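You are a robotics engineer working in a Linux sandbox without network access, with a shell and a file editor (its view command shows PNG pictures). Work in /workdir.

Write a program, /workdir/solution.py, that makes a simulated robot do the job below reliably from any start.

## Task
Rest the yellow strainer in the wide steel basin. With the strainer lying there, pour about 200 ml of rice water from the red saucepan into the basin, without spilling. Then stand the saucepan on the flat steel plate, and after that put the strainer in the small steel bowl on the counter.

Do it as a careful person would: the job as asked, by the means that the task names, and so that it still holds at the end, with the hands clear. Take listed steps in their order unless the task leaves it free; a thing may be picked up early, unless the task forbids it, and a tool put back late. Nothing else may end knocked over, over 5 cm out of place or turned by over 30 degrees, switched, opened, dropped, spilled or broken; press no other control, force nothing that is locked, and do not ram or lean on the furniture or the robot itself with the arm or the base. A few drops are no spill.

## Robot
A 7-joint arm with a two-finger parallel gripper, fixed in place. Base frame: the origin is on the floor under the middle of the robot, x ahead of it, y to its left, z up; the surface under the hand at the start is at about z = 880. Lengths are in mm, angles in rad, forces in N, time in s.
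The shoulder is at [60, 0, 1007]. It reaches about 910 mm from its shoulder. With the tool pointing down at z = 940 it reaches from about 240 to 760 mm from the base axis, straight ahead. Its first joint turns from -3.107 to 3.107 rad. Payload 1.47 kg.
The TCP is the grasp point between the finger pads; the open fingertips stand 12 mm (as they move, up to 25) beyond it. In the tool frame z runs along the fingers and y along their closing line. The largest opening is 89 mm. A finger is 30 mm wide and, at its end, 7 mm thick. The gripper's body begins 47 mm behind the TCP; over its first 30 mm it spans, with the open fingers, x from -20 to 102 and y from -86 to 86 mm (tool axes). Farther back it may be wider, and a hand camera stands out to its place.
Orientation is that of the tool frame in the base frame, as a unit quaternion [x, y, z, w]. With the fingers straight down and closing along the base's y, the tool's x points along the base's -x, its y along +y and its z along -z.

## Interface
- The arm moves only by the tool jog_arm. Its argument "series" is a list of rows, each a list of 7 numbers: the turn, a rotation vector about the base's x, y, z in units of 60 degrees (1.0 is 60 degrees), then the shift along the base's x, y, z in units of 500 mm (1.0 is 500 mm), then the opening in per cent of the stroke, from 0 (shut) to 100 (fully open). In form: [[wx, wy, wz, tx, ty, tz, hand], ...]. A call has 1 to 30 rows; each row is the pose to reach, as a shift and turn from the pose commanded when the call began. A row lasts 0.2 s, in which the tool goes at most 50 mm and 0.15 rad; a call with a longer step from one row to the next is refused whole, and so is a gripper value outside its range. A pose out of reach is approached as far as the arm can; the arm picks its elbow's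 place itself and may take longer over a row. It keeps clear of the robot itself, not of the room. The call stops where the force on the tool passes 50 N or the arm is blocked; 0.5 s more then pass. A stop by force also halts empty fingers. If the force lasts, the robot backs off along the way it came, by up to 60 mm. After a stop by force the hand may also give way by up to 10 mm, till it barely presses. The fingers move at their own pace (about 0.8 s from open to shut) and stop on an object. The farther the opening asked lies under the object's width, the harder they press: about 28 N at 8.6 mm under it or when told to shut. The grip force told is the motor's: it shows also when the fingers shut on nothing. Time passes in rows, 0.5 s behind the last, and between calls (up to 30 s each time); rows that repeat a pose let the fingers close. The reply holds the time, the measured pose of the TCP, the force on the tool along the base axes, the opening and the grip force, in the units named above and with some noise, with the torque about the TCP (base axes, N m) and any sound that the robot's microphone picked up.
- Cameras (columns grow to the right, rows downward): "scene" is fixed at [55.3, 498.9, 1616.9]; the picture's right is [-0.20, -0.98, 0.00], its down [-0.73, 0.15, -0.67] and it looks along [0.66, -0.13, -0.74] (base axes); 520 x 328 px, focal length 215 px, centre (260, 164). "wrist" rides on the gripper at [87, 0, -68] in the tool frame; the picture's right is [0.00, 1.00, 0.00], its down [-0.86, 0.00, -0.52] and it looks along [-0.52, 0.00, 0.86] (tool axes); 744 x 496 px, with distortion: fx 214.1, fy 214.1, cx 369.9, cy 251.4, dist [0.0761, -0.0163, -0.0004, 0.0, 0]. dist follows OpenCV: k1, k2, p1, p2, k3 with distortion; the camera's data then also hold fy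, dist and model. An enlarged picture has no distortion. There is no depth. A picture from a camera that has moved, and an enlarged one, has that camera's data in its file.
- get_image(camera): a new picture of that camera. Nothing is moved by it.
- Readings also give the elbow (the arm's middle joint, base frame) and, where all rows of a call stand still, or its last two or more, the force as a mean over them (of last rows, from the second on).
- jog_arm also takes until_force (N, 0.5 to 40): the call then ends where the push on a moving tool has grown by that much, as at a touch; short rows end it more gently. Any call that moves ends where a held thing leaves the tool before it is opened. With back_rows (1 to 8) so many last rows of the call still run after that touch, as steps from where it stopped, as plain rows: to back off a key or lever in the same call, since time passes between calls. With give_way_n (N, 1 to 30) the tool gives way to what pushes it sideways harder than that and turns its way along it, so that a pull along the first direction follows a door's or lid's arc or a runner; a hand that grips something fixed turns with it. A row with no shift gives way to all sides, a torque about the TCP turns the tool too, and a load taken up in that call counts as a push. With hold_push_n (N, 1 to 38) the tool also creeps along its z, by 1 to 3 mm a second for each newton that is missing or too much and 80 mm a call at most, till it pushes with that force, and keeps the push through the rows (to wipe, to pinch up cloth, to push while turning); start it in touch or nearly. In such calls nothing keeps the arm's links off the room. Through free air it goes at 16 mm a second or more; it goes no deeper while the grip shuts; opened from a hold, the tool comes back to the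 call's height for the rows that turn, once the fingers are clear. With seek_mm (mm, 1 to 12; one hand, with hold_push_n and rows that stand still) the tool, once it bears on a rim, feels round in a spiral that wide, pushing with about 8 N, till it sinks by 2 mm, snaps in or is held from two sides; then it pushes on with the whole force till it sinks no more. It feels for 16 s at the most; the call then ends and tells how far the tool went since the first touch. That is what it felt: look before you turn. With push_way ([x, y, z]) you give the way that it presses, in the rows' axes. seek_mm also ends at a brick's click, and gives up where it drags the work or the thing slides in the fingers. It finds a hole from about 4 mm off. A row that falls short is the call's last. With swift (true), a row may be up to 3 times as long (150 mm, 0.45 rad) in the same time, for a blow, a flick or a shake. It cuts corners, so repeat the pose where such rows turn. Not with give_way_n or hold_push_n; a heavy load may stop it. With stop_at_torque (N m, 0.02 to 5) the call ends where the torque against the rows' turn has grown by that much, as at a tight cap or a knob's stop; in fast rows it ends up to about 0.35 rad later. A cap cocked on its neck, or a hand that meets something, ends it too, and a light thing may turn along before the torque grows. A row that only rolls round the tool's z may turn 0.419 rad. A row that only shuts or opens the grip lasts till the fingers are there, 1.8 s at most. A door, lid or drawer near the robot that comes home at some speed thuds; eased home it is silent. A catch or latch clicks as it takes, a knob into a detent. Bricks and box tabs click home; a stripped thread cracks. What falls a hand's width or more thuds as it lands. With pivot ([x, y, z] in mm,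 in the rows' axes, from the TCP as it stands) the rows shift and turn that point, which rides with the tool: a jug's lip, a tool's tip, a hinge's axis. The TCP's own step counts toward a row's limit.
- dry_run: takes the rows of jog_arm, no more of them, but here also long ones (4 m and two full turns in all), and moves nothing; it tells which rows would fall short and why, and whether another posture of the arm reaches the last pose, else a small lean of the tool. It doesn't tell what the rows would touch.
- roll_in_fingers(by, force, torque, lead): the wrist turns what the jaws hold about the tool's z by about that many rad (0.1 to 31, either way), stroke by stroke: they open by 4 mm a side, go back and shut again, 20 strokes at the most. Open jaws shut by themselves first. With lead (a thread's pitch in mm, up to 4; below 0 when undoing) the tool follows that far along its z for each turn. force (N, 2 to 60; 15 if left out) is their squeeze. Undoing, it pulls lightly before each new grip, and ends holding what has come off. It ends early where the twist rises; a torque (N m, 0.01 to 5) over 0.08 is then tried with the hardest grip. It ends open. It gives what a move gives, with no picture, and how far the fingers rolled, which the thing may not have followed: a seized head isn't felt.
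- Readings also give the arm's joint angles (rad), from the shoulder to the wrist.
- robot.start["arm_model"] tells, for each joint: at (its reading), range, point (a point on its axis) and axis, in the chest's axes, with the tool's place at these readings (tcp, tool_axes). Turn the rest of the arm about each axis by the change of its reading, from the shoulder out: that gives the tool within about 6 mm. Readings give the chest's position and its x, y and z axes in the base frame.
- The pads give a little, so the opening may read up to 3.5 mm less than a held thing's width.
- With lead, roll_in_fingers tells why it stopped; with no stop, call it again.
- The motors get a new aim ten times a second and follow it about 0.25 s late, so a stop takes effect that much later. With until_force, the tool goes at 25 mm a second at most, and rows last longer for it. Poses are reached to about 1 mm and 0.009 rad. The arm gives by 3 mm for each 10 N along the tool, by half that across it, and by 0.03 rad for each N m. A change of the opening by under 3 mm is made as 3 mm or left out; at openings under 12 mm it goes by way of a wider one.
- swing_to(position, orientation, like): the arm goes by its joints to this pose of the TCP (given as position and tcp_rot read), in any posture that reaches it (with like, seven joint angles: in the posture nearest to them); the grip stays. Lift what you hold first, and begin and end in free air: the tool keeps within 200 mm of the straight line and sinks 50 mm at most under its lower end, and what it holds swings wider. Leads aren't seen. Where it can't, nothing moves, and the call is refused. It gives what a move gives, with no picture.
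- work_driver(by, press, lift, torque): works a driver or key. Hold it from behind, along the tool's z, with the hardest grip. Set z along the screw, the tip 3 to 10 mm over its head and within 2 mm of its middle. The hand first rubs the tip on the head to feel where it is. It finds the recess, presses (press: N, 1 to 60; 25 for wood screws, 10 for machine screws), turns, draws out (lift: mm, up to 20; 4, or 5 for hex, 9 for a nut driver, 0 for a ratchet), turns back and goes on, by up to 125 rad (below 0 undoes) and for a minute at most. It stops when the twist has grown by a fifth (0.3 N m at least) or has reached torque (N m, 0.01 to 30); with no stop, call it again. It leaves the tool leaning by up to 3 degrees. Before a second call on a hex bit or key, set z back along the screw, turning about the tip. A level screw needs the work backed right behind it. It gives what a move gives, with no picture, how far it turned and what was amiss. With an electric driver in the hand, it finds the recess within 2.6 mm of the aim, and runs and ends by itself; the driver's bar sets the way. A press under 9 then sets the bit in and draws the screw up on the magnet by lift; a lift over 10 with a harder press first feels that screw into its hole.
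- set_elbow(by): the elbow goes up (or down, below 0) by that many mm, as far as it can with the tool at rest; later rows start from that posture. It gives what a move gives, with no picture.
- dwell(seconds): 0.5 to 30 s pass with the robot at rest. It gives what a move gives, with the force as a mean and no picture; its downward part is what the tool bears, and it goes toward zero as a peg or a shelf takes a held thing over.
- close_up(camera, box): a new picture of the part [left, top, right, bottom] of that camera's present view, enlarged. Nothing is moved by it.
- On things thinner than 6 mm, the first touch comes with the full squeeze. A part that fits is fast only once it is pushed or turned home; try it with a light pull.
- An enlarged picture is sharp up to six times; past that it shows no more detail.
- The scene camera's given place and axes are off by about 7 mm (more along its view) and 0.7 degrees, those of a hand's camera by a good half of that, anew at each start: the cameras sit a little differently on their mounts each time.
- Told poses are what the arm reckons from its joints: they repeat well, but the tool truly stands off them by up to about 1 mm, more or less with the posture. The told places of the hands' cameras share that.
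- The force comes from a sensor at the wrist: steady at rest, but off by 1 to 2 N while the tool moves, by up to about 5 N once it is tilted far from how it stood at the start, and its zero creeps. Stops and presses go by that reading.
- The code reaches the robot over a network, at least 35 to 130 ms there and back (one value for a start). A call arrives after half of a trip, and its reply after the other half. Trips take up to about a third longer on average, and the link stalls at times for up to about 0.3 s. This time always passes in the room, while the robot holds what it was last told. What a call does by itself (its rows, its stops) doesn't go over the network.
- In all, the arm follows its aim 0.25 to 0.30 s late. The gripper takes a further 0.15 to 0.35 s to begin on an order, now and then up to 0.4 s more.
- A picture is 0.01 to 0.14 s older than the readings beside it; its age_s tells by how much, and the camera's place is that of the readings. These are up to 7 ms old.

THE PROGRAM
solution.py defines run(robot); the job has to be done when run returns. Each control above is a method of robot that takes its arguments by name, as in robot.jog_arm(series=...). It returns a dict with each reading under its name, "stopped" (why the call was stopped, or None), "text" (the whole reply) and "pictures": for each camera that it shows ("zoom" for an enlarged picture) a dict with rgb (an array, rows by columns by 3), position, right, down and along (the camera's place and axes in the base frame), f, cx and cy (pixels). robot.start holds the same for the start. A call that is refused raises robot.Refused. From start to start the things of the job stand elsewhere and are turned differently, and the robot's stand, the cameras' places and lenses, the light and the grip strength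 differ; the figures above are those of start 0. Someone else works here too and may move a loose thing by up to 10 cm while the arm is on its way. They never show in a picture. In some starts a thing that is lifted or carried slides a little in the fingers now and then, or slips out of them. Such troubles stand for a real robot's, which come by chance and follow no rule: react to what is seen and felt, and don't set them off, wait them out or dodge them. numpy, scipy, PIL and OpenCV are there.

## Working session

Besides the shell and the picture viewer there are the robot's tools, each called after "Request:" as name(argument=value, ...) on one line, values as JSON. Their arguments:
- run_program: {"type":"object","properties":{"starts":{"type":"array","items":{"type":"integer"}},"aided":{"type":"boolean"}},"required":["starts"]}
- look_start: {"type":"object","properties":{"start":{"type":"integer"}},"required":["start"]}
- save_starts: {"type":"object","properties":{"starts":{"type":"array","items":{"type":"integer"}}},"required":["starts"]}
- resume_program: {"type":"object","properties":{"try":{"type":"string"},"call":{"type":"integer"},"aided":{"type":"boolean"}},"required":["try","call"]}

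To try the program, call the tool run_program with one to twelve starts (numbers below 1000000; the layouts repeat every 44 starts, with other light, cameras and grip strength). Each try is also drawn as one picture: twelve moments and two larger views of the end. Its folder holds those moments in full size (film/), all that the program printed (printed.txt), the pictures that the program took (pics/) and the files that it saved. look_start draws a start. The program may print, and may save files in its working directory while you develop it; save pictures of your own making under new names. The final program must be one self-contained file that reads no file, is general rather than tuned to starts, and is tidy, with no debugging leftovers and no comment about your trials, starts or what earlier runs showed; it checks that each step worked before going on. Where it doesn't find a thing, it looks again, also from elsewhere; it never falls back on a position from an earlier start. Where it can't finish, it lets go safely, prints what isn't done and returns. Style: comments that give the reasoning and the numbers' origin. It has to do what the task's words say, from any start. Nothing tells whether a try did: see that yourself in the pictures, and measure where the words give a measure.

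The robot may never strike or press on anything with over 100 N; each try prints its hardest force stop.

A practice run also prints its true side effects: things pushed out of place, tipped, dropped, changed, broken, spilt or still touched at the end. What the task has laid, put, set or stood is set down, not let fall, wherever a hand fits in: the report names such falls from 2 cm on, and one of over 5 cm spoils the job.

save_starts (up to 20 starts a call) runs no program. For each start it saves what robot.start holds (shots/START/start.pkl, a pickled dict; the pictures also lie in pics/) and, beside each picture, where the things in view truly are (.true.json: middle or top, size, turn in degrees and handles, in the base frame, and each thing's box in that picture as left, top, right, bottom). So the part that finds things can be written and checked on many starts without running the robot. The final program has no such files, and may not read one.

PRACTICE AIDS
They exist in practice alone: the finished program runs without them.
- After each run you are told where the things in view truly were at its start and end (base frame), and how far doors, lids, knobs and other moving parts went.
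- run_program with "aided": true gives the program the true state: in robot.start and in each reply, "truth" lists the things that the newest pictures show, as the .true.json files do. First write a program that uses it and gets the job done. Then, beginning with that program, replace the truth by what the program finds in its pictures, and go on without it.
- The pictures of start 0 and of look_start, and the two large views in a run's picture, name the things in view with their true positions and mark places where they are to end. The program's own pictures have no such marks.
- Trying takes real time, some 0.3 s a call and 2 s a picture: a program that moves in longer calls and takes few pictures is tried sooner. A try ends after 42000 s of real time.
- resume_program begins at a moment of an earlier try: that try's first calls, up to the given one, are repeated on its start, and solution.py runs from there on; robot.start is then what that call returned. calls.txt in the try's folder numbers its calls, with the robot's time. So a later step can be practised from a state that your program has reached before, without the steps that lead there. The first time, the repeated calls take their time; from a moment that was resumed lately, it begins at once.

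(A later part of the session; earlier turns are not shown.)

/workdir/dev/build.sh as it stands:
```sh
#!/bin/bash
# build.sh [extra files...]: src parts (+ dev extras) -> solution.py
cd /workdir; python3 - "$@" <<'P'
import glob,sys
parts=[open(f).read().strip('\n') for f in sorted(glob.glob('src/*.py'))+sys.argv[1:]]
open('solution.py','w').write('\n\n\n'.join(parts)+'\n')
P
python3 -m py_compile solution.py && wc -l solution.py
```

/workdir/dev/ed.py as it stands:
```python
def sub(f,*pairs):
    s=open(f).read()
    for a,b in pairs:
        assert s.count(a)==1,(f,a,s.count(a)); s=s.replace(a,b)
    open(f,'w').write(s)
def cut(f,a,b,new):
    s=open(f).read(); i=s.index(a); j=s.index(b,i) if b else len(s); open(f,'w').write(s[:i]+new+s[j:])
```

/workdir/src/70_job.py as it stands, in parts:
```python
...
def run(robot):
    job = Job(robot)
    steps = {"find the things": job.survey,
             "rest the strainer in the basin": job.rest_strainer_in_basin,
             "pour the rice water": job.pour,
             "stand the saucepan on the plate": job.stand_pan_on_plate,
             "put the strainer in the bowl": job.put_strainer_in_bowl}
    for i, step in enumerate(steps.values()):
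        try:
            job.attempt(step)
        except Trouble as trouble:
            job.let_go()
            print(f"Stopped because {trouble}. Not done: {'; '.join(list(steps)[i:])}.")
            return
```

Request:
run_program(starts=[865,484,47,311,543198,880027,1105,1152,1212,1263,1277,1324], aided=true)

```text
start 865: the program crashed; ended at 148 s after 85 calls; force stops 0; side effects: none; picture: runs/030_start865/film.png
truly, at the start (base frame, mm): strainer middle [518.0, -13.0, 900.0], turned 62.0 degrees; steel basin middle [380.0, 168.0, 919.0], turned 55.0 degrees; saucepan middle [400.0, 598.0, 922.0], turned -38.0 degrees; steel plate middle [9.0, 528.0, 890.0], turned -171.0 degrees; steel bowl middle [686.0, 291.0, 906.0], turned 134.0 degrees
truly, at the end (base frame, mm): strainer middle [660.0, 307.0, 917.0], turned 150.0 degrees; steel basin middle [380.0, 168.0, 919.0], turned 55.0 degrees; saucepan middle [400.0, 598.0, 922.0], turned -38.0 degrees; steel plate middle [9.0, 528.0, 890.0], turned -171.0 degrees; steel bowl middle [686.0, 291.0, 906.0], turned 134.0 degrees; spray button middle [916.0, 301.0, 1039.0], slid to -0.0 (shut 0.0, open 6.0); steel tumbler middle [792.0, 389.0, 928.0], turned -45.0 degrees; spray head middle [916.0, 301.0, 957.0], turned -45.0 degrees; teaspoon middle [781.0, 110.0, 887.0], turned 52.0 degrees; spray bottle middle [916.0, 301.0, 947.0], turned -45.0 degrees; comb middle [845.0, 75.0, 882.0], turned 41.0 degrees; funnel middle [824.0, 541.0, 921.0], turned -5.0 degrees; dial middle [990.0, 213.0, 928.0], turned to 0.0 degrees (shut 0.0, open 355.0); jar lid middle [944.0, 513.0, 982.0], turned -45.0 degrees
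truly, parts that move: top drawer unit drawer slides from 0 (shut) to 475 (open) mm: 0 at the start, 0 to 0 on the way, 0 at the end; spray button slides from 0 (shut) to 6 (open) mm: -0 at the start, -0 to -0 on the way, -0 at the end; dial turns from 0 (shut) to 355 (open) degrees: 0 at the start, 0 to 0 on the way, 0 at the end
45:gone ainer | 64:str phi0 r133 tw180 lean-20 w25.2 | 113:str phi-0 r133 tw180 lean-20 w25.2 | poured 0 end 148
strainer steps only

start 484: the program crashed; ended at 171 s after 111 calls; force stops 0; side effects: none; picture: runs/030_start484/film.png
truly, at the start (base frame, mm): strainer middle [392.0, -404.0, 900.0], turned 110.0 degrees; steel basin middle [420.0, -96.0, 919.0], turned 165.0 degrees; saucepan middle [742.0, 85.0, 922.0], turned -15.0 degrees; steel plate middle [533.0, 353.0, 890.0], turned 82.0 degrees; steel bowl middle [664.0, -235.0, 906.0], turned -175.0 degrees
truly, at the end (base frame, mm): strainer middle [641.0, -260.0, 917.0], turned -135.0 degrees; steel basin middle [420.0, -96.0, 919.0], turned 165.0 degrees; saucepan middle [742.0, 85.0, 922.0], turned -15.0 degrees; steel plate middle [533.0, 353.0, 890.0], turned 82.0 degrees; steel bowl middle [664.0, -235.0, 906.0], turned -175.0 degrees; steel tumbler middle [785.0, -285.0, 928.0], turned -90.0 degrees; spray button middle [810.0, -435.0, 1039.0], slid to -0.0 (shut 0.0, open 6.0); spray head middle [810.0, -435.0, 957.0], turned -90.0 degrees; spray bottle middle [810.0, -435.0, 947.0], turned -90.0 degrees; teaspoon middle [580.0, -475.0, 887.0], turned 7.0 degrees; funnel middle [915.0, -200.0, 921.0], turned -50.0 degrees; jar lid middle [980.0, -305.0, 982.0], turned -90.0 degrees
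truly, parts that move: dial turns from 0 (shut) to 355 (open) degrees: 0 at the start, 0 to 0 on the way, 0 at the end; spray button slides from 0 (shut) to 6 (open) mm: -0 at the start, -0 to -0 on the way, -0 at the end
  STOP ['jog', 'follow', 'go', 'go'] stopped in row 5: the held thing left the tool; the commanded pose is now the measured one
46:str phi0 r133 tw180 lean-20 w25.2 | 48:TROUBLE a move ended early (stopped in row 5: the held thing left the tool; th | 76:gone ainer | 94:str phi0 r133 tw180 lean-20 w25.2 | 102:slid 16mm 5deg | 144:str phi0 r133 tw180 lean-20 w25.2 | 149:slid 28mm 8deg | poured 0 end 171
strainer steps only

start 47: the program crashed; ended at 139 s after 80 calls; force stops 0; side effects: none; picture: runs/030_start47/film.png
truly, at the start (base frame, mm): strainer middle [391.0, -540.0, 900.0], turned -100.0 degrees; steel basin middle [567.0, -248.0, 919.0], turned 68.0 degrees; saucepan middle [431.0, 60.0, 922.0], turned -164.0 degrees; steel plate middle [375.0, 452.0, 890.0], turned -156.0 degrees; steel bowl middle [809.0, -10.0, 906.0], turned -167.0 degrees
truly, at the end (base frame, mm): strainer middle [786.0, -32.0, 917.0], turned -135.0 degrees; steel basin middle [567.0, -248.0, 919.0], turned 68.0 degrees; saucepan middle [431.0, 60.0, 922.0], turned -164.0 degrees; steel plate middle [375.0, 452.0, 890.0], turned -156.0 degrees; steel bowl middle [809.0, -10.0, 906.0], turned -167.0 degrees; steel tumbler middle [835.0, -285.0, 928.0], turned -90.0 degrees; funnel middle [965.0, -200.0, 921.0], turned -50.0 degrees
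truly, parts that move: top drawer unit drawer slides from 0 (shut) to 475 (open) mm: 0 at the start, 0 to 0 on the way, 0 at the end; ceramic hot plate heat dial turns from 210 (shut) to 0 (open) degrees: 210 at the start, 210 to 210 on the way, 210 at the end; dial turns from 0 (shut) to 355 (open) degrees: 0 at the start, 0 to 0 on the way, 0 at the end; second drawer unit drawer slides from 0 (shut) to 475 (open) mm: 0 at the start, 0 to 0 on the way, 0 at the end; spray button slides from 0 (shut) to 6 (open) mm: -0 at the start, -0 to -0 on the way, -0 at the end
50:str phi0 r127 tw-0 lean-20 w25.4 | afar6 | 104:slid 19mm 5deg | 104:str phi-0 r134 tw180 lean-25 w25.4 | 110:slid 13mm 4deg | poured 0 end 139
strainer steps only

start 311: the program crashed; ended at 178 s after 116 calls; force stops 0; side effects: none; picture: runs/030_start311/film.png
truly, at the start (base frame, mm): strainer middle [391.0, -540.0, 900.0], turned -100.0 degrees; steel basin middle [567.0, -248.0, 919.0], turned 68.0 degrees; saucepan middle [431.0, 59.0, 922.0], turned -164.0 degrees; steel plate middle [375.0, 452.0, 890.0], turned -156.0 degrees; steel bowl middle [809.0, -10.0, 906.0], turned -167.0 degrees
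truly, at the end (base frame, mm): strainer middle [786.0, -33.0, 917.0], turned -135.0 degrees; steel basin middle [567.0, -248.0, 919.0], turned 68.0 degrees; saucepan middle [431.0, 59.0, 922.0], turned -164.0 degrees; steel plate middle [375.0, 452.0, 890.0], turned -156.0 degrees; steel bowl middle [809.0, -10.0, 906.0], turned -167.0 degrees; steel tumbler middle [835.0, -285.0, 928.0], turned -90.0 degrees; funnel middle [965.0, -200.0, 921.0], turned -50.0 degrees
truly, parts that move: top drawer unit drawer slides from 0 (shut) to 475 (open) mm: 0 at the start, 0 to 0 on the way, 0 at the end; ceramic hot plate heat dial turns from 210 (shut) to 0 (open) degrees: 210 at the start, 210 to 210 on the way, 210 at the end; spray button slides from 0 (shut) to 6 (open) mm: -0 at the start, -0 to -0 on the way, -0 at the end; dial turns from 0 (shut) to 355 (open) degrees: 0 at the start, 0 to 0 on the way, 0 at the end; second drawer unit drawer slides from 0 (shut) to 475 (open) mm: 0 at the start, 0 to 0 on the way, 0 at the end
  STOP ['jog', 'follow', 'go', 'go'] stopped in row 1: the held thing left the tool; the commanded pose is now the measured one
  SOUND ['jog', 'follow', 'go', 'go'] ['heard: thud']
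45:str phi0 r127 tw-0 lean-20 w25.1 | 48:TROUBLE a move ended early (stopped in row 1: the held thing left the tool; th | 88:str phi-0 r127 tw0 lean-20 w25.1 | 95:slid 64mm 19deg | afar8 | afar8 | 149:str phi0 r146 tw180 lean-35 w25.1 | poured 0 end 178
strainer steps only

start 543198: the program crashed; ended at 117 s after 70 calls; force stops 0; side effects: none; picture: runs/030_start543198/film.png
truly, at the start (base frame, mm): strainer middle [500.0, -370.0, 900.0], turned -177.0 degrees; steel basin middle [338.0, -144.0, 919.0], turned 106.0 degrees; saucepan middle [747.0, 153.0, 922.0], turned 20.0 degrees; steel plate middle [376.0, 380.0, 890.0], turned -168.0 degrees; steel bowl middle [746.0, -105.0, 906.0], turned 41.0 degrees
truly, at the end (base frame, mm): strainer middle [722.0, -128.0, 917.0], turned -135.0 degrees; steel basin middle [338.0, -144.0, 919.0], turned 106.0 degrees; saucepan middle [747.0, 153.0, 922.0], turned 20.0 degrees; steel plate middle [376.0, 380.0, 890.0], turned -168.0 degrees; steel bowl middle [746.0, -105.0, 906.0], turned 41.0 degrees; steel tumbler middle [785.0, -285.0, 928.0], turned -90.0 degrees; funnel middle [915.0, -200.0, 921.0], turned -50.0 degrees; spray button middle [810.0, -435.0, 1039.0], slid to -0.0 (shut 0.0, open 6.0); spray head middle [810.0, -435.0, 957.0], turned -90.0 degrees; jar lid middle [980.0, -305.0, 982.0], turned -90.0 degrees; spray bottle middle [810.0, -435.0, 947.0], turned -90.0 degrees
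truly, parts that move: spray button slides from 0 (shut) to 6 (open) mm: -0 at the start, -0 to -0 on the way, -0 at the end; dial turns from 0 (shut) to 355 (open) degrees: 0 at the start, 0 to 0 on the way, 0 at the end
47:str phi-0 r133 tw180 lean-20 w25.2 | 90:str phi0 r133 tw180 lean-20 w25.2 | poured 0 end 117
strainer steps only

start 880027: the program crashed; ended at 127 s after 80 calls; force stops 0; side effects: none; picture: runs/030_start880027/film.png
truly, at the start (base frame, mm): strainer middle [647.0, 64.0, 900.0], turned -75.0 degrees; steel basin middle [477.0, 325.0, 919.0], turned -125.0 degrees; saucepan middle [346.0, 490.0, 922.0], turned -134.0 degrees; steel plate middle [250.0, 832.0, 890.0], turned -157.0 degrees; steel bowl middle [671.0, 511.0, 906.0], turned -123.0 degrees
truly, at the end (base frame, mm): strainer middle [640.0, 513.0, 917.0], turned -180.0 degrees; steel basin middle [477.0, 325.0, 919.0], turned -125.0 degrees; saucepan middle [346.0, 490.0, 922.0], turned -134.0 degrees; steel plate middle [250.0, 832.0, 890.0], turned -157.0 degrees; steel bowl middle [671.0, 511.0, 906.0], turned -123.0 degrees; steel tumbler middle [827.0, 424.0, 928.0], turned -45.0 degrees; spray button middle [951.0, 336.0, 1039.0], slid to -0.0 (shut 0.0, open 6.0); funnel middle [859.0, 576.0, 921.0], turned -5.0 degrees; spray head middle [951.0, 336.0, 957.0], turned -45.0 degrees
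truly, parts that move: ceramic hot plate heat dial turns from 210 (shut) to 0 (open) degrees: 210 at the start, 210 to 210 on the way, 210 at the end; dial turns from 0 (shut) to 355 (open) degrees: 0 at the start, 0 to 0 on the way, 0 at the end; spray button slides from 0 (shut) to 6 (open) mm: -0 at the start, -0 to -0 on the way, -0 at the end
53:str phi-0 r133 tw180 lean-20 w25.3 | 96:str phi0 r135 tw180 lean-35 w25.6 | 102:slid 28mm 8deg | poured 0 end 127
strainer steps only

start 1105: the program crashed; ended at 119 s after 74 calls; force stops 0; side effects: none; picture: runs/030_start1105/film.png
truly, at the start (base frame, mm): strainer middle [302.0, -339.0, 900.0], turned 146.0 degrees; steel basin middle [744.0, -494.0, 921.0], turned 98.0 degrees; saucepan middle [444.0, 120.0, 922.0], turned 180.0 degrees; steel plate middle [443.0, 353.0, 890.0], turned -158.0 degrees; steel bowl middle [577.0, -64.0, 906.0], turned -170.0 degrees; teaspoon middle [580.0, -475.0, 887.0], turned 7.0 degrees
truly, at the end (base frame, mm): strainer middle [552.0, -88.0, 917.0], turned -135.0 degrees; steel basin middle [744.0, -494.0, 921.0], turned 98.0 degrees; saucepan middle [444.0, 120.0, 922.0], turned 180.0 degrees; steel plate middle [443.0, 353.0, 890.0], turned -158.0 degrees; steel bowl middle [577.0, -64.0, 906.0], turned -170.0 degrees; steel tumbler middle [785.0, -285.0, 928.0], turned -90.0 degrees; funnel middle [915.0, -200.0, 921.0], turned -50.0 degrees
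truly, parts that move: top drawer unit drawer slides from 0 (shut) to 475 (open) mm: 0 at the start, 0 to 0 on the way, 0 at the end; dial turns from 0 (shut) to 355 (open) degrees: 1 at the start, 1 to 1 on the way, 1 at the end; second drawer unit drawer slides from 0 (shut) to 475 (open) mm: 0 at the start, 0 to 0 on the way, 0 at the end; ceramic hot plate heat dial turns from 210 (shut) to 0 (open) degrees: 210 at the start, 210 to 210 on the way, 210 at the end
48:str phi0 r135 tw180 lean-35 w25.2 | 91:str phi0 r135 tw180 lean-35 w25.2 | poured 0 end 118
strainer steps only

start 1152: the program crashed; ended at 172 s after 107 calls; force stops 0; side effects: none; picture: runs/030_start1152/film.png
truly, at the start (base frame, mm): strainer middle [725.0, -173.0, 900.0], turned -61.0 degrees; steel basin middle [526.0, 25.0, 919.0], turned -111.0 degrees; saucepan middle [300.0, 399.0, 922.0], turned -135.0 degrees; steel plate middle [216.0, 733.0, 890.0], turned 134.0 degrees; steel bowl middle [538.0, 551.0, 906.0], turned -106.0 degrees
truly, at the end (base frame, mm): strainer middle [538.0, 518.0, 917.0], turned -90.0 degrees; steel basin middle [526.0, 25.0, 919.0], turned -111.0 degrees; saucepan middle [300.0, 399.0, 922.0], turned -135.0 degrees; steel plate middle [216.0, 733.0, 890.0], turned 134.0 degrees; steel bowl middle [538.0, 551.0, 906.0], turned -105.0 degrees
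truly, parts that move: ceramic hot plate heat dial turns from 210 (shut) to 0 (open) degrees: 210 at the start, 210 to 210 on the way, 210 at the end; spray button slides from 0 (shut) to 6 (open) mm: -0 at the start, -0 to -0 on the way, -0 at the end
  STOP ['jog', 'follow', 'go', 'go'] stopped in row 19: the held thing left the tool; the commanded pose is now the measured on
  SOUND ['jog', 'follow', 'go', 'go'] ['heard: thud']
51:str phi0 r127 tw-0 lean-20 w25.1 | afar6 | 111:str phi0 r135 tw180 lean-35 w25.7 | 118:TROUBLE a move ended early (stopped in row 19: the held thing left the tool; t | no ainer | 145:str phi-0 r133 tw180 lean-20 w25.1 | poured 0 end 172
strainer steps only

start 1212: the program crashed; ended at 121 s after 72 calls; force stops 0; side effects: none; picture: runs/030_start1212/film.png
truly, at the start (base frame, mm): strainer middle [301.0, -571.0, 900.0], turned -112.0 degrees; steel basin middle [373.0, -119.0, 919.0], turned 30.0 degrees; saucepan middle [748.0, 144.0, 922.0], turned -6.0 degrees; steel plate middle [681.0, 409.0, 890.0], turned -9.0 degrees; steel bowl middle [579.0, -100.0, 906.0], turned 168.0 degrees
truly, at the end (base frame, mm): strainer middle [563.0, -71.0, 917.0], turned 120.0 degrees; steel basin middle [373.0, -119.0, 919.0], turned 30.0 degrees; saucepan middle [748.0, 144.0, 922.0], turned -6.0 degrees; steel plate middle [681.0, 409.0, 890.0], turned -9.0 degrees; steel bowl middle [579.0, -100.0, 906.0], turned 168.0 degrees; steel tumbler middle [785.0, -235.0, 928.0], turned -90.0 degrees
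truly, parts that move: ceramic hot plate heat dial turns from 210 (shut) to 0 (open) degrees: 210 at the start, 210 to 210 on the way, 210 at the end; top drawer unit drawer slides from 0 (shut) to 475 (open) mm: 0 at the start, 0 to 0 on the way, 0 at the end
48:str phi0 r127 tw0 lean-20 w25.2 | afar8 | 93:str phi-0 r133 tw180 lean-20 w25.2 | poured 0 end 121
strainer steps only

start 1263: the program crashed; ended at 127 s after 76 calls; force stops 0; side effects: none; picture: runs/030_start1263/film.png
truly, at the start (base frame, mm): strainer middle [649.0, -65.0, 900.0], turned 118.0 degrees; steel basin middle [499.0, 277.0, 919.0], turned 58.0 degrees; saucepan middle [442.0, 614.0, 922.0], turned 51.0 degrees; steel plate middle [98.0, 526.0, 890.0], turned -143.0 degrees; steel bowl middle [671.0, 515.0, 906.0], turned -108.0 degrees
truly, at the end (base frame, mm): strainer middle [648.0, 493.0, 917.0], turned -135.0 degrees; steel basin middle [499.0, 277.0, 919.0], turned 58.0 degrees; saucepan middle [442.0, 614.0, 922.0], turned 51.0 degrees; steel plate middle [98.0, 526.0, 890.0], turned -143.0 degrees; steel bowl middle [671.0, 515.0, 906.0], turned -108.0 degrees; steel tumbler middle [827.0, 424.0, 928.0], turned -45.0 degrees; spray button middle [951.0, 336.0, 1039.0], slid to -0.0 (shut 0.0, open 6.0); funnel middle [859.0, 576.0, 921.0], turned -5.0 degrees; spray head middle [951.0, 336.0, 957.0], turned -45.0 degrees
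truly, parts that move: top drawer unit drawer slides from 0 (shut) to 475 (open) mm: 0 at the start, 0 to 0 on the way, 0 at the end; spray button slides from 0 (shut) to 6 (open) mm: -0 at the start, -0 to -0 on the way, -0 at the end
49:str phi0 r133 tw180 lean-20 w25.2 | 97:str phi0 r133 tw180 lean-20 w25.2 | poured 0 end 126
strainer steps only

start 1277: the program crashed; ended at 132 s after 73 calls; force stops 0; side effects: none; picture: runs/030_start1277/film.png
truly, at the start (base frame, mm): strainer middle [520.0, -71.0, 900.0], turned -47.0 degrees; steel basin middle [378.0, 160.0, 919.0], turned -66.0 degrees; saucepan middle [361.0, 541.0, 922.0], turned 53.0 degrees; steel plate middle [232.0, 761.0, 890.0], turned -116.0 degrees; steel bowl middle [496.0, 374.0, 906.0], turned -27.0 degrees
truly, at the end (base frame, mm): strainer middle [510.0, 346.0, 917.0], turned -60.0 degrees; steel basin middle [378.0, 160.0, 919.0], turned -66.0 degrees; saucepan middle [361.0, 541.0, 922.0], turned 53.0 degrees; steel plate middle [232.0, 761.0, 890.0], turned -116.0 degrees; steel bowl middle [496.0, 374.0, 906.0], turned -27.0 degrees; steel tumbler middle [792.0, 389.0, 928.0], turned -45.0 degrees
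truly, parts that move: top drawer unit drawer slides from 0 (shut) to 475 (open) mm: 0 at the start, 0 to 0 on the way, 0 at the end; spray button slides from 0 (shut) to 6 (open) mm: -0 at the start, -0 to -0 on the way, -0 at the end; dial turns from 0 (shut) to 355 (open) degrees: 0 at the start, 0 to 0 on the way, 0 at the end
48:str phi0 r130 tw180 lean0 w25.2 | 98:str phi-0 r133 tw180 lean-20 w25.2 | poured 0 end 131
strainer steps only

start 1324: the program crashed; ended at 128 s after 79 calls; force stops 0; side effects: none; picture: runs/030_start1324/film.png
truly, at the start (base frame, mm): strainer middle [677.0, -33.0, 900.0], turned 157.0 degrees; steel basin middle [470.0, 180.0, 919.0], turned 73.0 degrees; saucepan middle [346.0, 533.0, 922.0], turned 43.0 degrees; steel plate middle [303.0, 810.0, 890.0], turned 128.0 degrees; steel bowl middle [688.0, 346.0, 906.0], turned -28.0 degrees
truly, at the end (base frame, mm): strainer middle [679.0, 314.0, 917.0], turned -105.0 degrees; steel basin middle [470.0, 180.0, 919.0], turned 73.0 degrees; saucepan middle [346.0, 533.0, 922.0], turned 43.0 degrees; steel plate middle [303.0, 810.0, 890.0], turned 128.0 degrees; steel bowl middle [688.0, 346.0, 906.0], turned -28.0 degrees; steel tumbler middle [827.0, 425.0, 928.0], turned -45.0 degrees; spray button middle [951.0, 336.0, 1039.0], slid to -0.0 (shut 0.0, open 6.0); spray head middle [951.0, 336.0, 957.0], turned -45.0 degrees; teaspoon middle [817.0, 145.0, 887.0], turned 52.0 degrees; spray bottle middle [951.0, 336.0, 947.0], turned -45.0 degrees; comb middle [880.0, 110.0, 882.0], turned 41.0 degrees
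truly, parts that move: spray button slides from 0 (shut) to 6 (open) mm: -0 at the start, -0 to -0 on the way, -0 at the end; dial turns from 0 (shut) to 355 (open) degrees: 0 at the start, 0 to 0 on the way, 0 at the end
49:str phi-0 r133 tw180 lean-20 w25.1 | 58:slid 16mm 5deg | 97:str phi0 r133 tw180 lean-20 w25.1 | poured 0 end 128
strainer steps only
```

```bash
cd /workdir
python3 - <<'P'
exec(open('dev/ed.py').read())
sub('src/70_job.py',("""            return
""" if False else """Not done: {'; '.join(list(steps)[i:])}.")
            return
""","""Not done: {'; '.join(list(steps)[i:])}.")
            return
    print(f"Done, with about {job.poured:.0f} ml poured.")
"""))
P
dev/build.sh; python3 - <<'P'
import ast,re,collections
s=open('/workdir/solution.py').read(); t=ast.parse(s)
loads=collections.Counter()
for n in ast.walk(t):
    if isinstance(n,ast.Name) and isinstance(n.ctx,ast.Load): loads[n.id]+=1
    if isinstance(n,ast.Attribute) and isinstance(n.ctx,ast.Load): loads[n.attr]+=1
for n in ast.walk(t):
    if isinstance(n,(ast.FunctionDef,ast.ClassDef)) and not loads[n.name] and not n.name.startswith('__'): print('unused def',n.name)
    if isinstance(n,ast.Attribute) and isinstance(n.ctx,ast.Store) and not loads[n.attr]: print('unused attr',n.attr)
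    if isinstance(n,ast.Name) and isinstance(n.ctx,ast.Store) and not loads[n.id] and n.id!='_': print('unused name',n.id)
    if isinstance(n,ast.FunctionDef):
        L={x.id for x in ast.walk(n) if isinstance(x,ast.Name) and isinstance(x.ctx,ast.Load)}
        for x in ast.walk(n):
            if isinstance(x,ast.Name) and isinstance(x.ctx,ast.Store) and x.id not in L and x.id!='_': print('unused local',n.name,x.id)
        for a in n.args.args:
            if a.arg not in L and a.arg!='self': print('unused arg',n.name,a.arg)
print(max(map(len,s.split('\n'))),[i+1 for i,l in enumerate(s.split('\n')) if len(l)>120])
print([l for l in s.split('\n') if re.search(r'print|open\(|truth|trial|\brun \d|start \d',l)])
P
sed -n '/^class Planner/,/^class Worker/p' solution.py | tail -45; python3 dev/mock.py 3,4
```

```text
1699 solution.py
120 []
['                print(f"While letting go, {trouble}.")', '            print(f"Stopped because {trouble}. Not done: {\'; \'.join(list(steps)[i:])}.")', '    print(f"Done, with about {job.poured:.0f} ml poured.")']
        slack = self.kinematics.slack(self.kinematics.natural(poses), poses, body[::3])
        up, inward = np.minimum(slack, 0.25).reshape(2, 7).argmax(1)
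        return [pose, poses[up], poses[7 + inward]]

    def routes(self, goal, body, height):
        """Lists of ways to the goal: up, round the robot directly or by a middle radius, down."""
        begin = self.arm.pose
        if np.linalg.norm(goal[:3, 3] - begin[:3, 3]) < 30 and angle_between(begin, goal) < 0.3:
            yield [line(begin, goal)]
        up, down = self.way_up(begin, body, height), self.way_up(goal, body, height)[::-1]
        for radius in (None, 450, 380, 530):
            terms = to_arm_terms(np.array([up[-1], down[0]]))
            terms[:, 1] = radius or terms[:, 1]
            poses = [*up, *from_arm_terms(terms), *down]
            yield [arc(A, B) for A, B in zip(poses, poses[1:])
                   if not np.allclose(A, B, atol=0.01)] or [line(begin, goal)]

    def go(self, tools, costs, body, room, held):
        """Go to the first pose of the cheapest choice that can be followed; returns that choice."""
        pace, height = CARRYING[held]
        # Leaving a station, the hand may begin inside the margins, but not go deeper.
        deepest = max(0, room.overlap(apply(self.arm.pose, body)))
        tightest = np.clip(self.arm.slack_along(self.arm.pose[None], body[::3]) - 0.01, 0, LEAST_SLACK)
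        for i in np.argsort(costs)[:10]:
            if not np.isfinite(costs[i]):
                break
            onward = [line(A, B) for A, B in zip(tools[i], tools[i, 1:])]
            rated = []
            for ways in self.routes(tools[i, 0], body, height):
                poses = sampled(ways, 15, 0.06)
                points = apply(poses, body)
                if room.overlap(points).max() <= deepest:
                    risks = room.crowding(points) + (overhang(points) / 40 if held else 0)
                    rated.append((risks.sum() + 0.1 * len(poses), ways))
            for _, ways in sorted(rated, key=lambda route: route[0]):
                poses = sampled(ways + onward)
                if self.arm.slack_along(poses, body[::3]) > tightest and self.arm.robot_agrees(poses):
                    self.arm.follow(ways, pace)
                    return i
        raise Trouble("there is no clear way within reach")


# ---------------------------------------------------------------- keeping track of the things

class Worker:
Done, with about 190 ml poured.
3 robot 219s wet 147s calls 97 poured 186 cpu 14 edge [147, 140] carry [37, 67] (112, 'tumbler', None, 212)
Done, with about 209 ml poured.
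4 robot 210s wet 133s calls 92 poured 214 cpu 13 edge [196, 6] carry [38, 58] (31, 'tumbler', 'strainer', 190)
```

```bash
cd /workdir; cp solution.py dev/solution_031.py
```

```text
(no output)
```

Request:
run_program(starts=[32,33,34,35,36,37,38,39,40,41,42,43])

```text
start 32: the program ran to its end; ended at 266 s after 147 calls; force stops 0; side effects: none; picture: runs/031_start32/film.png
truly, at the start (base frame, mm): strainer middle [542.0, -2.0, 900.0], turned -79.0 degrees; steel basin middle [336.0, 252.0, 919.0], turned 92.0 degrees; saucepan middle [526.0, 710.0, 922.0], turned 20.0 degrees; steel plate middle [166.0, 636.0, 890.0], turned -131.0 degrees; steel bowl middle [665.0, 211.0, 906.0], turned -22.0 degrees
truly, at the end (base frame, mm): strainer middle [642.0, 234.0, 917.0], turned 135.0 degrees; steel basin middle [336.0, 252.0, 919.0], turned 92.0 degrees; saucepan middle [240.0, 618.0, 926.0], turned -15.0 degrees; steel plate middle [166.0, 636.0, 890.0], turned -131.0 degrees; steel bowl middle [665.0, 211.0, 906.0], turned -22.0 degrees; spray button middle [916.0, 301.0, 1039.0], slid to -0.0 (shut 0.0, open 6.0); teaspoon middle [781.0, 110.0, 887.0], turned 52.0 degrees; spray head middle [916.0, 301.0, 957.0], turned -45.0 degrees; steel tumbler middle [792.0, 389.0, 928.0], turned -45.0 degrees; spray bottle middle [916.0, 301.0, 947.0], turned -45.0 degrees; comb middle [845.0, 75.0, 882.0], turned 41.0 degrees; dial middle [990.0, 213.0, 928.0], turned to 0.0 degrees (shut 0.0, open 355.0)
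truly, parts that move: ceramic hot plate heat dial turns from 210 (shut) to 0 (open) degrees: 210 at the start, 210 to 210 on the way, 210 at the end; spray button slides from 0 (shut) to 6 (open) mm: -0 at the start, -0 to -0 on the way, -0 at the end; dial turns from 0 (shut) to 355 (open) degrees: 0 at the start, 0 to 0 on the way, 0 at the end
Done, with about 198 ml poured.

start 33: the program ran to its end; ended at 241 s after 133 calls; force stops 0; side effects: none; picture: runs/031_start33/film.png
truly, at the start (base frame, mm): strainer middle [364.0, -542.0, 900.0], turned -69.0 degrees; steel basin middle [317.0, -235.0, 919.0], turned 102.0 degrees; saucepan middle [450.0, 143.0, 922.0], turned -180.0 degrees; steel plate middle [521.0, 391.0, 890.0], turned -43.0 degrees; steel bowl middle [708.0, -83.0, 906.0], turned 79.0 degrees
truly, at the end (base frame, mm): strainer middle [692.0, -55.0, 917.0], turned 119.0 degrees; steel basin middle [317.0, -235.0, 919.0], turned 102.0 degrees; saucepan middle [448.0, 370.0, 926.0], turned -165.0 degrees; steel plate middle [521.0, 391.0, 890.0], turned -43.0 degrees; steel bowl middle [708.0, -83.0, 906.0], turned 79.0 degrees; steel tumbler middle [785.0, -285.0, 928.0], turned -90.0 degrees; funnel middle [915.0, -200.0, 921.0], turned -50.0 degrees; spray button middle [810.0, -435.0, 1039.0], slid to -0.0 (shut 0.0, open 6.0); spray head middle [810.0, -435.0, 957.0], turned -90.0 degrees; jar lid middle [980.0, -305.0, 982.0], turned -90.0 degrees
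truly, parts that move: ceramic hot plate heat dial turns from 210 (shut) to 0 (open) degrees: 210 at the start, 210 to 210 on the way, 210 at the end; dial turns from 0 (shut) to 355 (open) degrees: 0 at the start, 0 to 0 on the way, 0 at the end; top drawer unit drawer slides from 0 (shut) to 475 (open) mm: 0 at the start, 0 to 0 on the way, 0 at the end; second drawer unit drawer slides from 0 (shut) to 475 (open) mm: 0 at the start, 0 to 0 on the way, 0 at the end; kitchen scale tare button slides from 0 (shut) to 2 (open) mm: -0 at the start, -0 to -0 on the way, -0 at the end; spray button slides from 0 (shut) to 6 (open) mm: -0 at the start, -0 to -0 on the way, -0 at the end
Done, with about 234 ml poured.

start 34: the program ran to its end; ended at 244 s after 140 calls; force stops 0; side effects: none; picture: runs/031_start34/film.png
truly, at the start (base frame, mm): strainer middle [654.0, 64.0, 900.0], turned 126.0 degrees; steel basin middle [496.0, 313.0, 919.0], turned 139.0 degrees; saucepan middle [299.0, 469.0, 922.0], turned -135.0 degrees; steel plate middle [165.0, 734.0, 890.0], turned 86.0 degrees; steel bowl middle [670.0, 492.0, 906.0], turned -95.0 degrees
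truly, at the end (base frame, mm): strainer middle [636.0, 492.0, 917.0], turned 180.0 degrees; steel basin middle [496.0, 313.0, 919.0], turned 139.0 degrees; saucepan middle [91.0, 749.0, 926.0], turned 168.0 degrees; steel plate middle [165.0, 734.0, 890.0], turned 86.0 degrees; steel bowl middle [670.0, 492.0, 906.0], turned -95.0 degrees; steel tumbler middle [827.0, 425.0, 928.0], turned -45.0 degrees; spray button middle [951.0, 336.0, 1039.0], slid to -0.0 (shut 0.0, open 6.0); spray head middle [951.0, 336.0, 957.0], turned -45.0 degrees; funnel middle [859.0, 577.0, 921.0], turned -5.0 degrees
truly, parts that move: spray button slides from 0 (shut) to 6 (open) mm: -0 at the start, -0 to -0 on the way, -0 at the end; dial turns from 0 (shut) to 355 (open) degrees: 0 at the start, 0 to 0 on the way, 0 at the end
Done, with about 259 ml poured.

start 35: the program ran to its end; ended at 262 s after 155 calls; force stops 0; side effects: none; picture: runs/031_start35/film.png
truly, at the start (base frame, mm): strainer middle [-26.0, -535.0, 900.0], turned 134.0 degrees; steel basin middle [283.0, -458.0, 919.0], turned -123.0 degrees; saucepan middle [479.0, -256.0, 922.0], turned 141.0 degrees; steel plate middle [631.0, 154.0, 890.0], turned -135.0 degrees; steel bowl middle [653.0, -491.0, 906.0], turned 163.0 degrees
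truly, at the end (base frame, mm): strainer middle [629.0, -468.0, 917.0], turned 135.0 degrees; steel basin middle [283.0, -458.0, 919.0], turned -123.0 degrees; saucepan middle [558.0, 135.0, 926.0], turned -165.0 degrees; steel plate middle [631.0, 154.0, 890.0], turned -135.0 degrees; steel bowl middle [653.0, -491.0, 906.0], turned 163.0 degrees; funnel middle [541.0, -753.0, 921.0], turned -95.0 degrees; steel tumbler middle [389.0, -721.0, 928.0], turned -135.0 degrees
truly, parts that move: dial turns from 0 (shut) to 355 (open) degrees: 0 at the start, 0 to 0 on the way, 0 at the end
Done, with about 226 ml poured.

start 36: the program ran to its end; ended at 251 s after 142 calls; force stops 0; side effects: none; picture: runs/031_start36/film.png
truly, at the start (base frame, mm): strainer middle [691.0, -102.0, 900.0], turned -164.0 degrees; steel basin middle [446.0, 226.0, 919.0], turned 76.0 degrees; saucepan middle [433.0, 655.0, 922.0], turned 38.0 degrees; steel plate middle [25.0, 538.0, 890.0], turned 115.0 degrees; steel bowl middle [585.0, 470.0, 906.0], turned 21.0 degrees
truly, at the end (base frame, mm): strainer middle [554.0, 479.0, 917.0], turned 165.0 degrees; steel basin middle [446.0, 226.0, 919.0], turned 76.0 degrees; saucepan middle [90.0, 501.0, 926.0], turned -30.0 degrees; steel plate middle [25.0, 538.0, 890.0], turned 115.0 degrees; steel bowl middle [585.0, 470.0, 906.0], turned 21.0 degrees; steel tumbler middle [792.0, 389.0, 928.0], turned -45.0 degrees; funnel middle [824.0, 541.0, 921.0], turned -5.0 degrees; spray button middle [916.0, 301.0, 1039.0], slid to -0.0 (shut 0.0, open 6.0); spray head middle [916.0, 301.0, 957.0], turned -45.0 degrees
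truly, parts that move: ceramic hot plate heat dial turns from 210 (shut) to 0 (open) degrees: 210 at the start, 210 to 210 on the way, 210 at the end; spray button slides from 0 (shut) to 6 (open) mm: -0 at the start, -0 to -0 on the way, -0 at the end
Done, with about 193 ml poured.

start 37: the program ran to its end; ended at 249 s after 139 calls; force stops 0; side effects: none; picture: runs/031_start37/film.png
truly, at the start (base frame, mm): strainer middle [114.0, -745.0, 900.0], turned 127.0 degrees; steel basin middle [142.0, -449.0, 919.0], turned -5.0 degrees; saucepan middle [363.0, -335.0, 922.0], turned 135.0 degrees; steel plate middle [738.0, -336.0, 890.0], turned -121.0 degrees; steel bowl middle [299.0, -620.0, 906.0], turned 47.0 degrees
truly, at the end (base frame, mm): strainer middle [321.0, -598.0, 917.0], turned 46.0 degrees; steel basin middle [142.0, -449.0, 919.0], turned -5.0 degrees; saucepan middle [714.0, -407.0, 926.0], turned -106.0 degrees; steel plate middle [738.0, -336.0, 890.0], turned -121.0 degrees; steel bowl middle [299.0, -620.0, 906.0], turned 47.0 degrees; steel tumbler middle [318.0, -863.0, 928.0], turned -135.0 degrees
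truly, parts that move: spray button slides from 0 (shut) to 6 (open) mm: -0 at the start, -0 to -0 on the way, -0 at the end; dial turns from 0 (shut) to 355 (open) degrees: 0 at the start, 0 to 0 on the way, 0 at the end; kitchen scale tare button slides from 0 (shut) to 2 (open) mm: -0 at the start, -0 to -0 on the way, -0 at the end
Done, with about 194 ml poured.

start 38: the program ran to its end; ended at 242 s after 138 calls; force stops 0; side effects: none; picture: runs/031_start38/film.png
truly, at the start (base frame, mm): strainer middle [367.0, -499.0, 900.0], turned -99.0 degrees; steel basin middle [375.0, -104.0, 919.0], turned 34.0 degrees; saucepan middle [399.0, 187.0, 922.0], turned 176.0 degrees; steel plate middle [498.0, 466.0, 890.0], turned -85.0 degrees; steel bowl middle [683.0, 89.0, 906.0], turned -23.0 degrees
truly, at the end (base frame, mm): strainer middle [660.0, 112.0, 917.0], turned 135.0 degrees; steel basin middle [375.0, -104.0, 919.0], turned 34.0 degrees; saucepan middle [426.0, 447.0, 926.0], turned -166.0 degrees; steel plate middle [498.0, 466.0, 890.0], turned -85.0 degrees; steel bowl middle [683.0, 89.0, 906.0], turned -23.0 degrees; steel tumbler middle [785.0, -235.0, 928.0], turned -90.0 degrees
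truly, parts that move: ceramic hot plate heat dial turns from 210 (shut) to 0 (open) degrees: 210 at the start, 210 to 210 on the way, 210 at the end; kitchen scale tare button slides from 0 (shut) to 2 (open) mm: -0 at the start, -0 to -0 on the way, -0 at the end
Done, with about 212 ml poured.

start 39: the program ran to its end; ended at 244 s after 137 calls; force stops 0; side effects: none; picture: runs/031_start39/film.png
truly, at the start (base frame, mm): strainer middle [528.0, 95.0, 900.0], turned -65.0 degrees; steel basin middle [250.0, 389.0, 919.0], turned 126.0 degrees; saucepan middle [435.0, 711.0, 922.0], turned 48.0 degrees; steel plate middle [107.0, 625.0, 890.0], turned -139.0 degrees; steel bowl middle [530.0, 361.0, 906.0], turned -16.0 degrees
truly, at the end (base frame, mm): strainer middle [539.0, 329.0, 917.0], turned -75.0 degrees; steel basin middle [250.0, 389.0, 919.0], turned 126.0 degrees; saucepan middle [180.0, 608.0, 926.0], turned -14.0 degrees; steel plate middle [107.0, 625.0, 890.0], turned -139.0 degrees; steel bowl middle [530.0, 361.0, 906.0], turned -16.0 degrees; steel tumbler middle [792.0, 460.0, 928.0], turned -45.0 degrees
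truly, parts that move: ceramic hot plate heat dial turns from 210 (shut) to 0 (open) degrees: 210 at the start, 210 to 210 on the way, 210 at the end; dial turns from 0 (shut) to 355 (open) degrees: 0 at the start, 0 to 0 on the way, 0 at the end
Done, with about 188 ml poured.

start 40: the program ran to its end; ended at 264 s after 146 calls; force stops 0; side effects: none; picture: runs/031_start40/film.png
truly, at the start (base frame, mm): strainer middle [574.0, 11.0, 900.0], turned 31.0 degrees; steel basin middle [317.0, 178.0, 919.0], turned -52.0 degrees; saucepan middle [236.0, 426.0, 922.0], turned -130.0 degrees; steel plate middle [110.0, 809.0, 890.0], turned -143.0 degrees; steel bowl middle [559.0, 259.0, 906.0], turned 82.0 degrees
truly, at the end (base frame, mm): strainer middle [551.0, 226.0, 917.0], turned -105.0 degrees; steel basin middle [317.0, 178.0, 919.0], turned -53.0 degrees; saucepan middle [161.0, 754.0, 926.0], turned -45.0 degrees; steel plate middle [110.0, 809.0, 890.0], turned -143.0 degrees; steel bowl middle [559.0, 259.0, 906.0], turned 82.0 degrees; teaspoon middle [746.0, 145.0, 887.0], turned 52.0 degrees; spray button middle [880.0, 336.0, 1039.0], slid to -0.0 (shut 0.0, open 6.0); steel tumbler middle [756.0, 425.0, 928.0], turned -45.0 degrees; spray head middle [880.0, 336.0, 957.0], turned -45.0 degrees; comb middle [810.0, 110.0, 882.0], turned 41.0 degrees; spray bottle middle [880.0, 336.0, 947.0], turned -45.0 degrees
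truly, parts that move: dial turns from 0 (shut) to 355 (open) degrees: 0 at the start, 0 to 0 on the way, 0 at the end; ceramic hot plate heat dial turns from 210 (shut) to 0 (open) degrees: 210 at the start, 210 to 210 on the way, 210 at the end; kitchen scale tare button slides from 0 (shut) to 2 (open) mm: -0 at the start, -0 to -0 on the way, -0 at the end; spray button slides from 0 (shut) to 6 (open) mm: -0 at the start, -0 to -0 on the way, -0 at the end
Done, with about 187 ml poured.

start 41: the program ran to its end; ended at 243 s after 141 calls; force stops 0; side effects: none; picture: runs/031_start41/film.png
truly, at the start (base frame, mm): strainer middle [631.0, -5.0, 900.0], turned 124.0 degrees; steel basin middle [390.0, 221.0, 919.0], turned 41.0 degrees; saucepan middle [502.0, 664.0, 922.0], turned 33.0 degrees; steel plate middle [137.0, 484.0, 890.0], turned 31.0 degrees; steel bowl middle [731.0, 287.0, 906.0], turned 134.0 degrees
truly, at the end (base frame, mm): strainer middle [699.0, 295.0, 917.0], turned 165.0 degrees; steel basin middle [390.0, 221.0, 919.0], turned 41.0 degrees; saucepan middle [177.0, 418.0, 926.0], turned -58.0 degrees; steel plate middle [137.0, 484.0, 890.0], turned 31.0 degrees; steel bowl middle [731.0, 287.0, 906.0], turned 134.0 degrees; spray button middle [951.0, 336.0, 1039.0], slid to -0.0 (shut 0.0, open 6.0); teaspoon middle [817.0, 145.0, 887.0], turned 52.0 degrees; steel tumbler middle [827.0, 424.0, 928.0], turned -45.0 degrees; spray head middle [951.0, 336.0, 957.0], turned -45.0 degrees; spray bottle middle [951.0, 336.0, 947.0], turned -45.0 degrees; comb middle [880.0, 110.0, 882.0], turned 41.0 degrees
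truly, parts that move: spray button slides from 0 (shut) to 6 (open) mm: -0 at the start, -0 to -0 on the way, -0 at the end; dial turns from 0 (shut) to 355 (open) degrees: 0 at the start, 0 to 0 on the way, 0 at the end
Done, with about 205 ml poured.

start 42: the program ran to its end; ended at 234 s after 145 calls; force stops 0; side effects: none; picture: runs/031_start42/film.png
truly, at the start (base frame, mm): strainer middle [622.0, 176.0, 900.0], turned 50.0 degrees; steel basin middle [440.0, 276.0, 919.0], turned 133.0 degrees; saucepan middle [299.0, 469.0, 922.0], turned -135.0 degrees; steel plate middle [68.0, 578.0, 890.0], turned -89.0 degrees; steel bowl middle [560.0, 559.0, 906.0], turned 143.0 degrees
truly, at the end (base frame, mm): strainer middle [562.0, 526.0, 917.0], turned -90.0 degrees; steel basin middle [440.0, 276.0, 919.0], turned 133.0 degrees; saucepan middle [66.0, 502.0, 926.0], turned -93.0 degrees; steel plate middle [68.0, 578.0, 890.0], turned -89.0 degrees; steel bowl middle [560.0, 559.0, 906.0], turned 143.0 degrees; steel tumbler middle [827.0, 425.0, 928.0], turned -45.0 degrees
truly, parts that move: dial turns from 0 (shut) to 355 (open) degrees: 0 at the start, 0 to 0 on the way, 0 at the end; kitchen scale tare button slides from 0 (shut) to 2 (open) mm: -0 at the start, -0 to -0 on the way, -0 at the end
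Done, with about 217 ml poured.

start 43: the program ran to its end; ended at 240 s after 139 calls; force stops 0; side effects: none; picture: runs/031_start43/film.png
truly, at the start (base frame, mm): strainer middle [713.0, -80.0, 900.0], turned 135.0 degrees; steel basin middle [418.0, 220.0, 919.0], turned 151.0 degrees; saucepan middle [264.0, 434.0, 922.0], turned -135.0 degrees; steel plate middle [196.0, 778.0, 890.0], turned 105.0 degrees; steel bowl middle [503.0, 605.0, 906.0], turned -91.0 degrees
truly, at the end (base frame, mm): strainer middle [486.0, 575.0, 917.0], turned -120.0 degrees; steel basin middle [418.0, 220.0, 919.0], turned 151.0 degrees; saucepan middle [127.0, 728.0, 926.0], turned -151.0 degrees; steel plate middle [196.0, 778.0, 890.0], turned 105.0 degrees; steel bowl middle [503.0, 605.0, 906.0], turned -91.0 degrees
truly, parts that move: ceramic hot plate heat dial turns from 210 (shut) to 0 (open) degrees: 210 at the start, 210 to 210 on the way, 210 at the end; spray button slides from 0 (shut) to 6 (open) mm: -0 at the start, -0 to -0 on the way, -0 at the end; dial turns from 0 (shut) to 355 (open) degrees: 0 at the start, 0 to 0 on the way, 0 at the end; kitchen scale tare button slides from 0 (shut) to 2 (open) mm: -0 at the start, -0 to -0 on the way, -0 at the end
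Done, with about 205 ml poured.
```

```bash
cd /workdir; ls runs/031_start34 runs/031_start34/pics; cat runs/031_start34/pics/$(ls runs/031_start34/pics | grep json | sed -n 12p); sed -n '66,100p' runs/031_start34/calls.txt | cut -c1-220
```

```text
runs/031_start34:
calls.txt
film
film.png
pics
printed.txt
solution.py

runs/031_start34/pics:
000_scene.json
000_scene.png
000_wrist.json
000_wrist.png
004_wrist.json
004_wrist.png
006_wrist.json
006_wrist.png
009_wrist.json
009_wrist.png
011_wrist.json
011_wrist.png
018_wrist.json
018_wrist.png
022_wrist.json
022_wrist.png
026_wrist.json
026_wrist.png
032_wrist.json
032_wrist.png
038_wrist.json
038_wrist.png
044_wrist.json
044_wrist.png
056_wrist.json
056_wrist.png
060_wrist.json
060_wrist.png
067_wrist.json
067_wrist.png
073_wrist.json
073_wrist.png
078_wrist.json
078_wrist.png
083_wrist.json
083_wrist.png
091_wrist.json
091_wrist.png
105_wrist.json
105_wrist.png
112_wrist.json
112_wrist.png
122_wrist.json
122_wrist.png
125_wrist.json
125_wrist.png
132_wrist.json
132_wrist.png
139_wrist.json
139_wrist.png
142_wrist.json
142_wrist.png
146_wrist.json
146_wrist.png
152_wrist.json
152_wrist.png
156_wrist.json
156_wrist.png
170_wrist.json
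170_wrist.png
{"position": [457.5, 323.2, 1234.4], "right": [-0.258, -0.9661, 0.004], "down": [-0.8427, 0.2271, 0.4881], "along": [-0.4724, 0.1225, -0.8728], "f": 214.1, "cx": 369.9, "cy": 251.4, "fy": 214.1, "dist": [0.0761, -0.0163, -0.0004, 0.0, 0], "model": "radial", "age_s": 0.045}66 107.8 s get_image
67 110.4 s jog_arm
68 111.8 s jog_arm
69 113.2 s jog_arm
70 114.7 s jog_arm
71 116.1 s jog_arm
72 117.6 s jog_arm
73 117.6 s get_image
74 119.7 s jog_arm
75 126.4 s jog_arm
76 129.4 s jog_arm
77 134.5 s jog_arm
78 135.9 s jog_arm
79 138.1 s jog_arm
80 140.4 s jog_arm
81 141.8 s jog_arm
82 143.2 s jog_arm
83 143.3 s get_image
84 146.1 s jog_arm
85 146.3 s dry_run
86 147.3 s jog_arm
87 153.3 s jog_arm
88 159.2 s jog_arm
89 159.2 s get_image
90 159.5 s dry_run
91 161.3 s jog_arm
92 168.0 s jog_arm
93 174.9 s jog_arm
94 178.0 s jog_arm
95 179.4 s jog_arm
96 181.0 s jog_arm
97 181.1 s get_image
98 181.6 s dry_run
99 183.6 s jog_arm
100 183.7 s get_image
```

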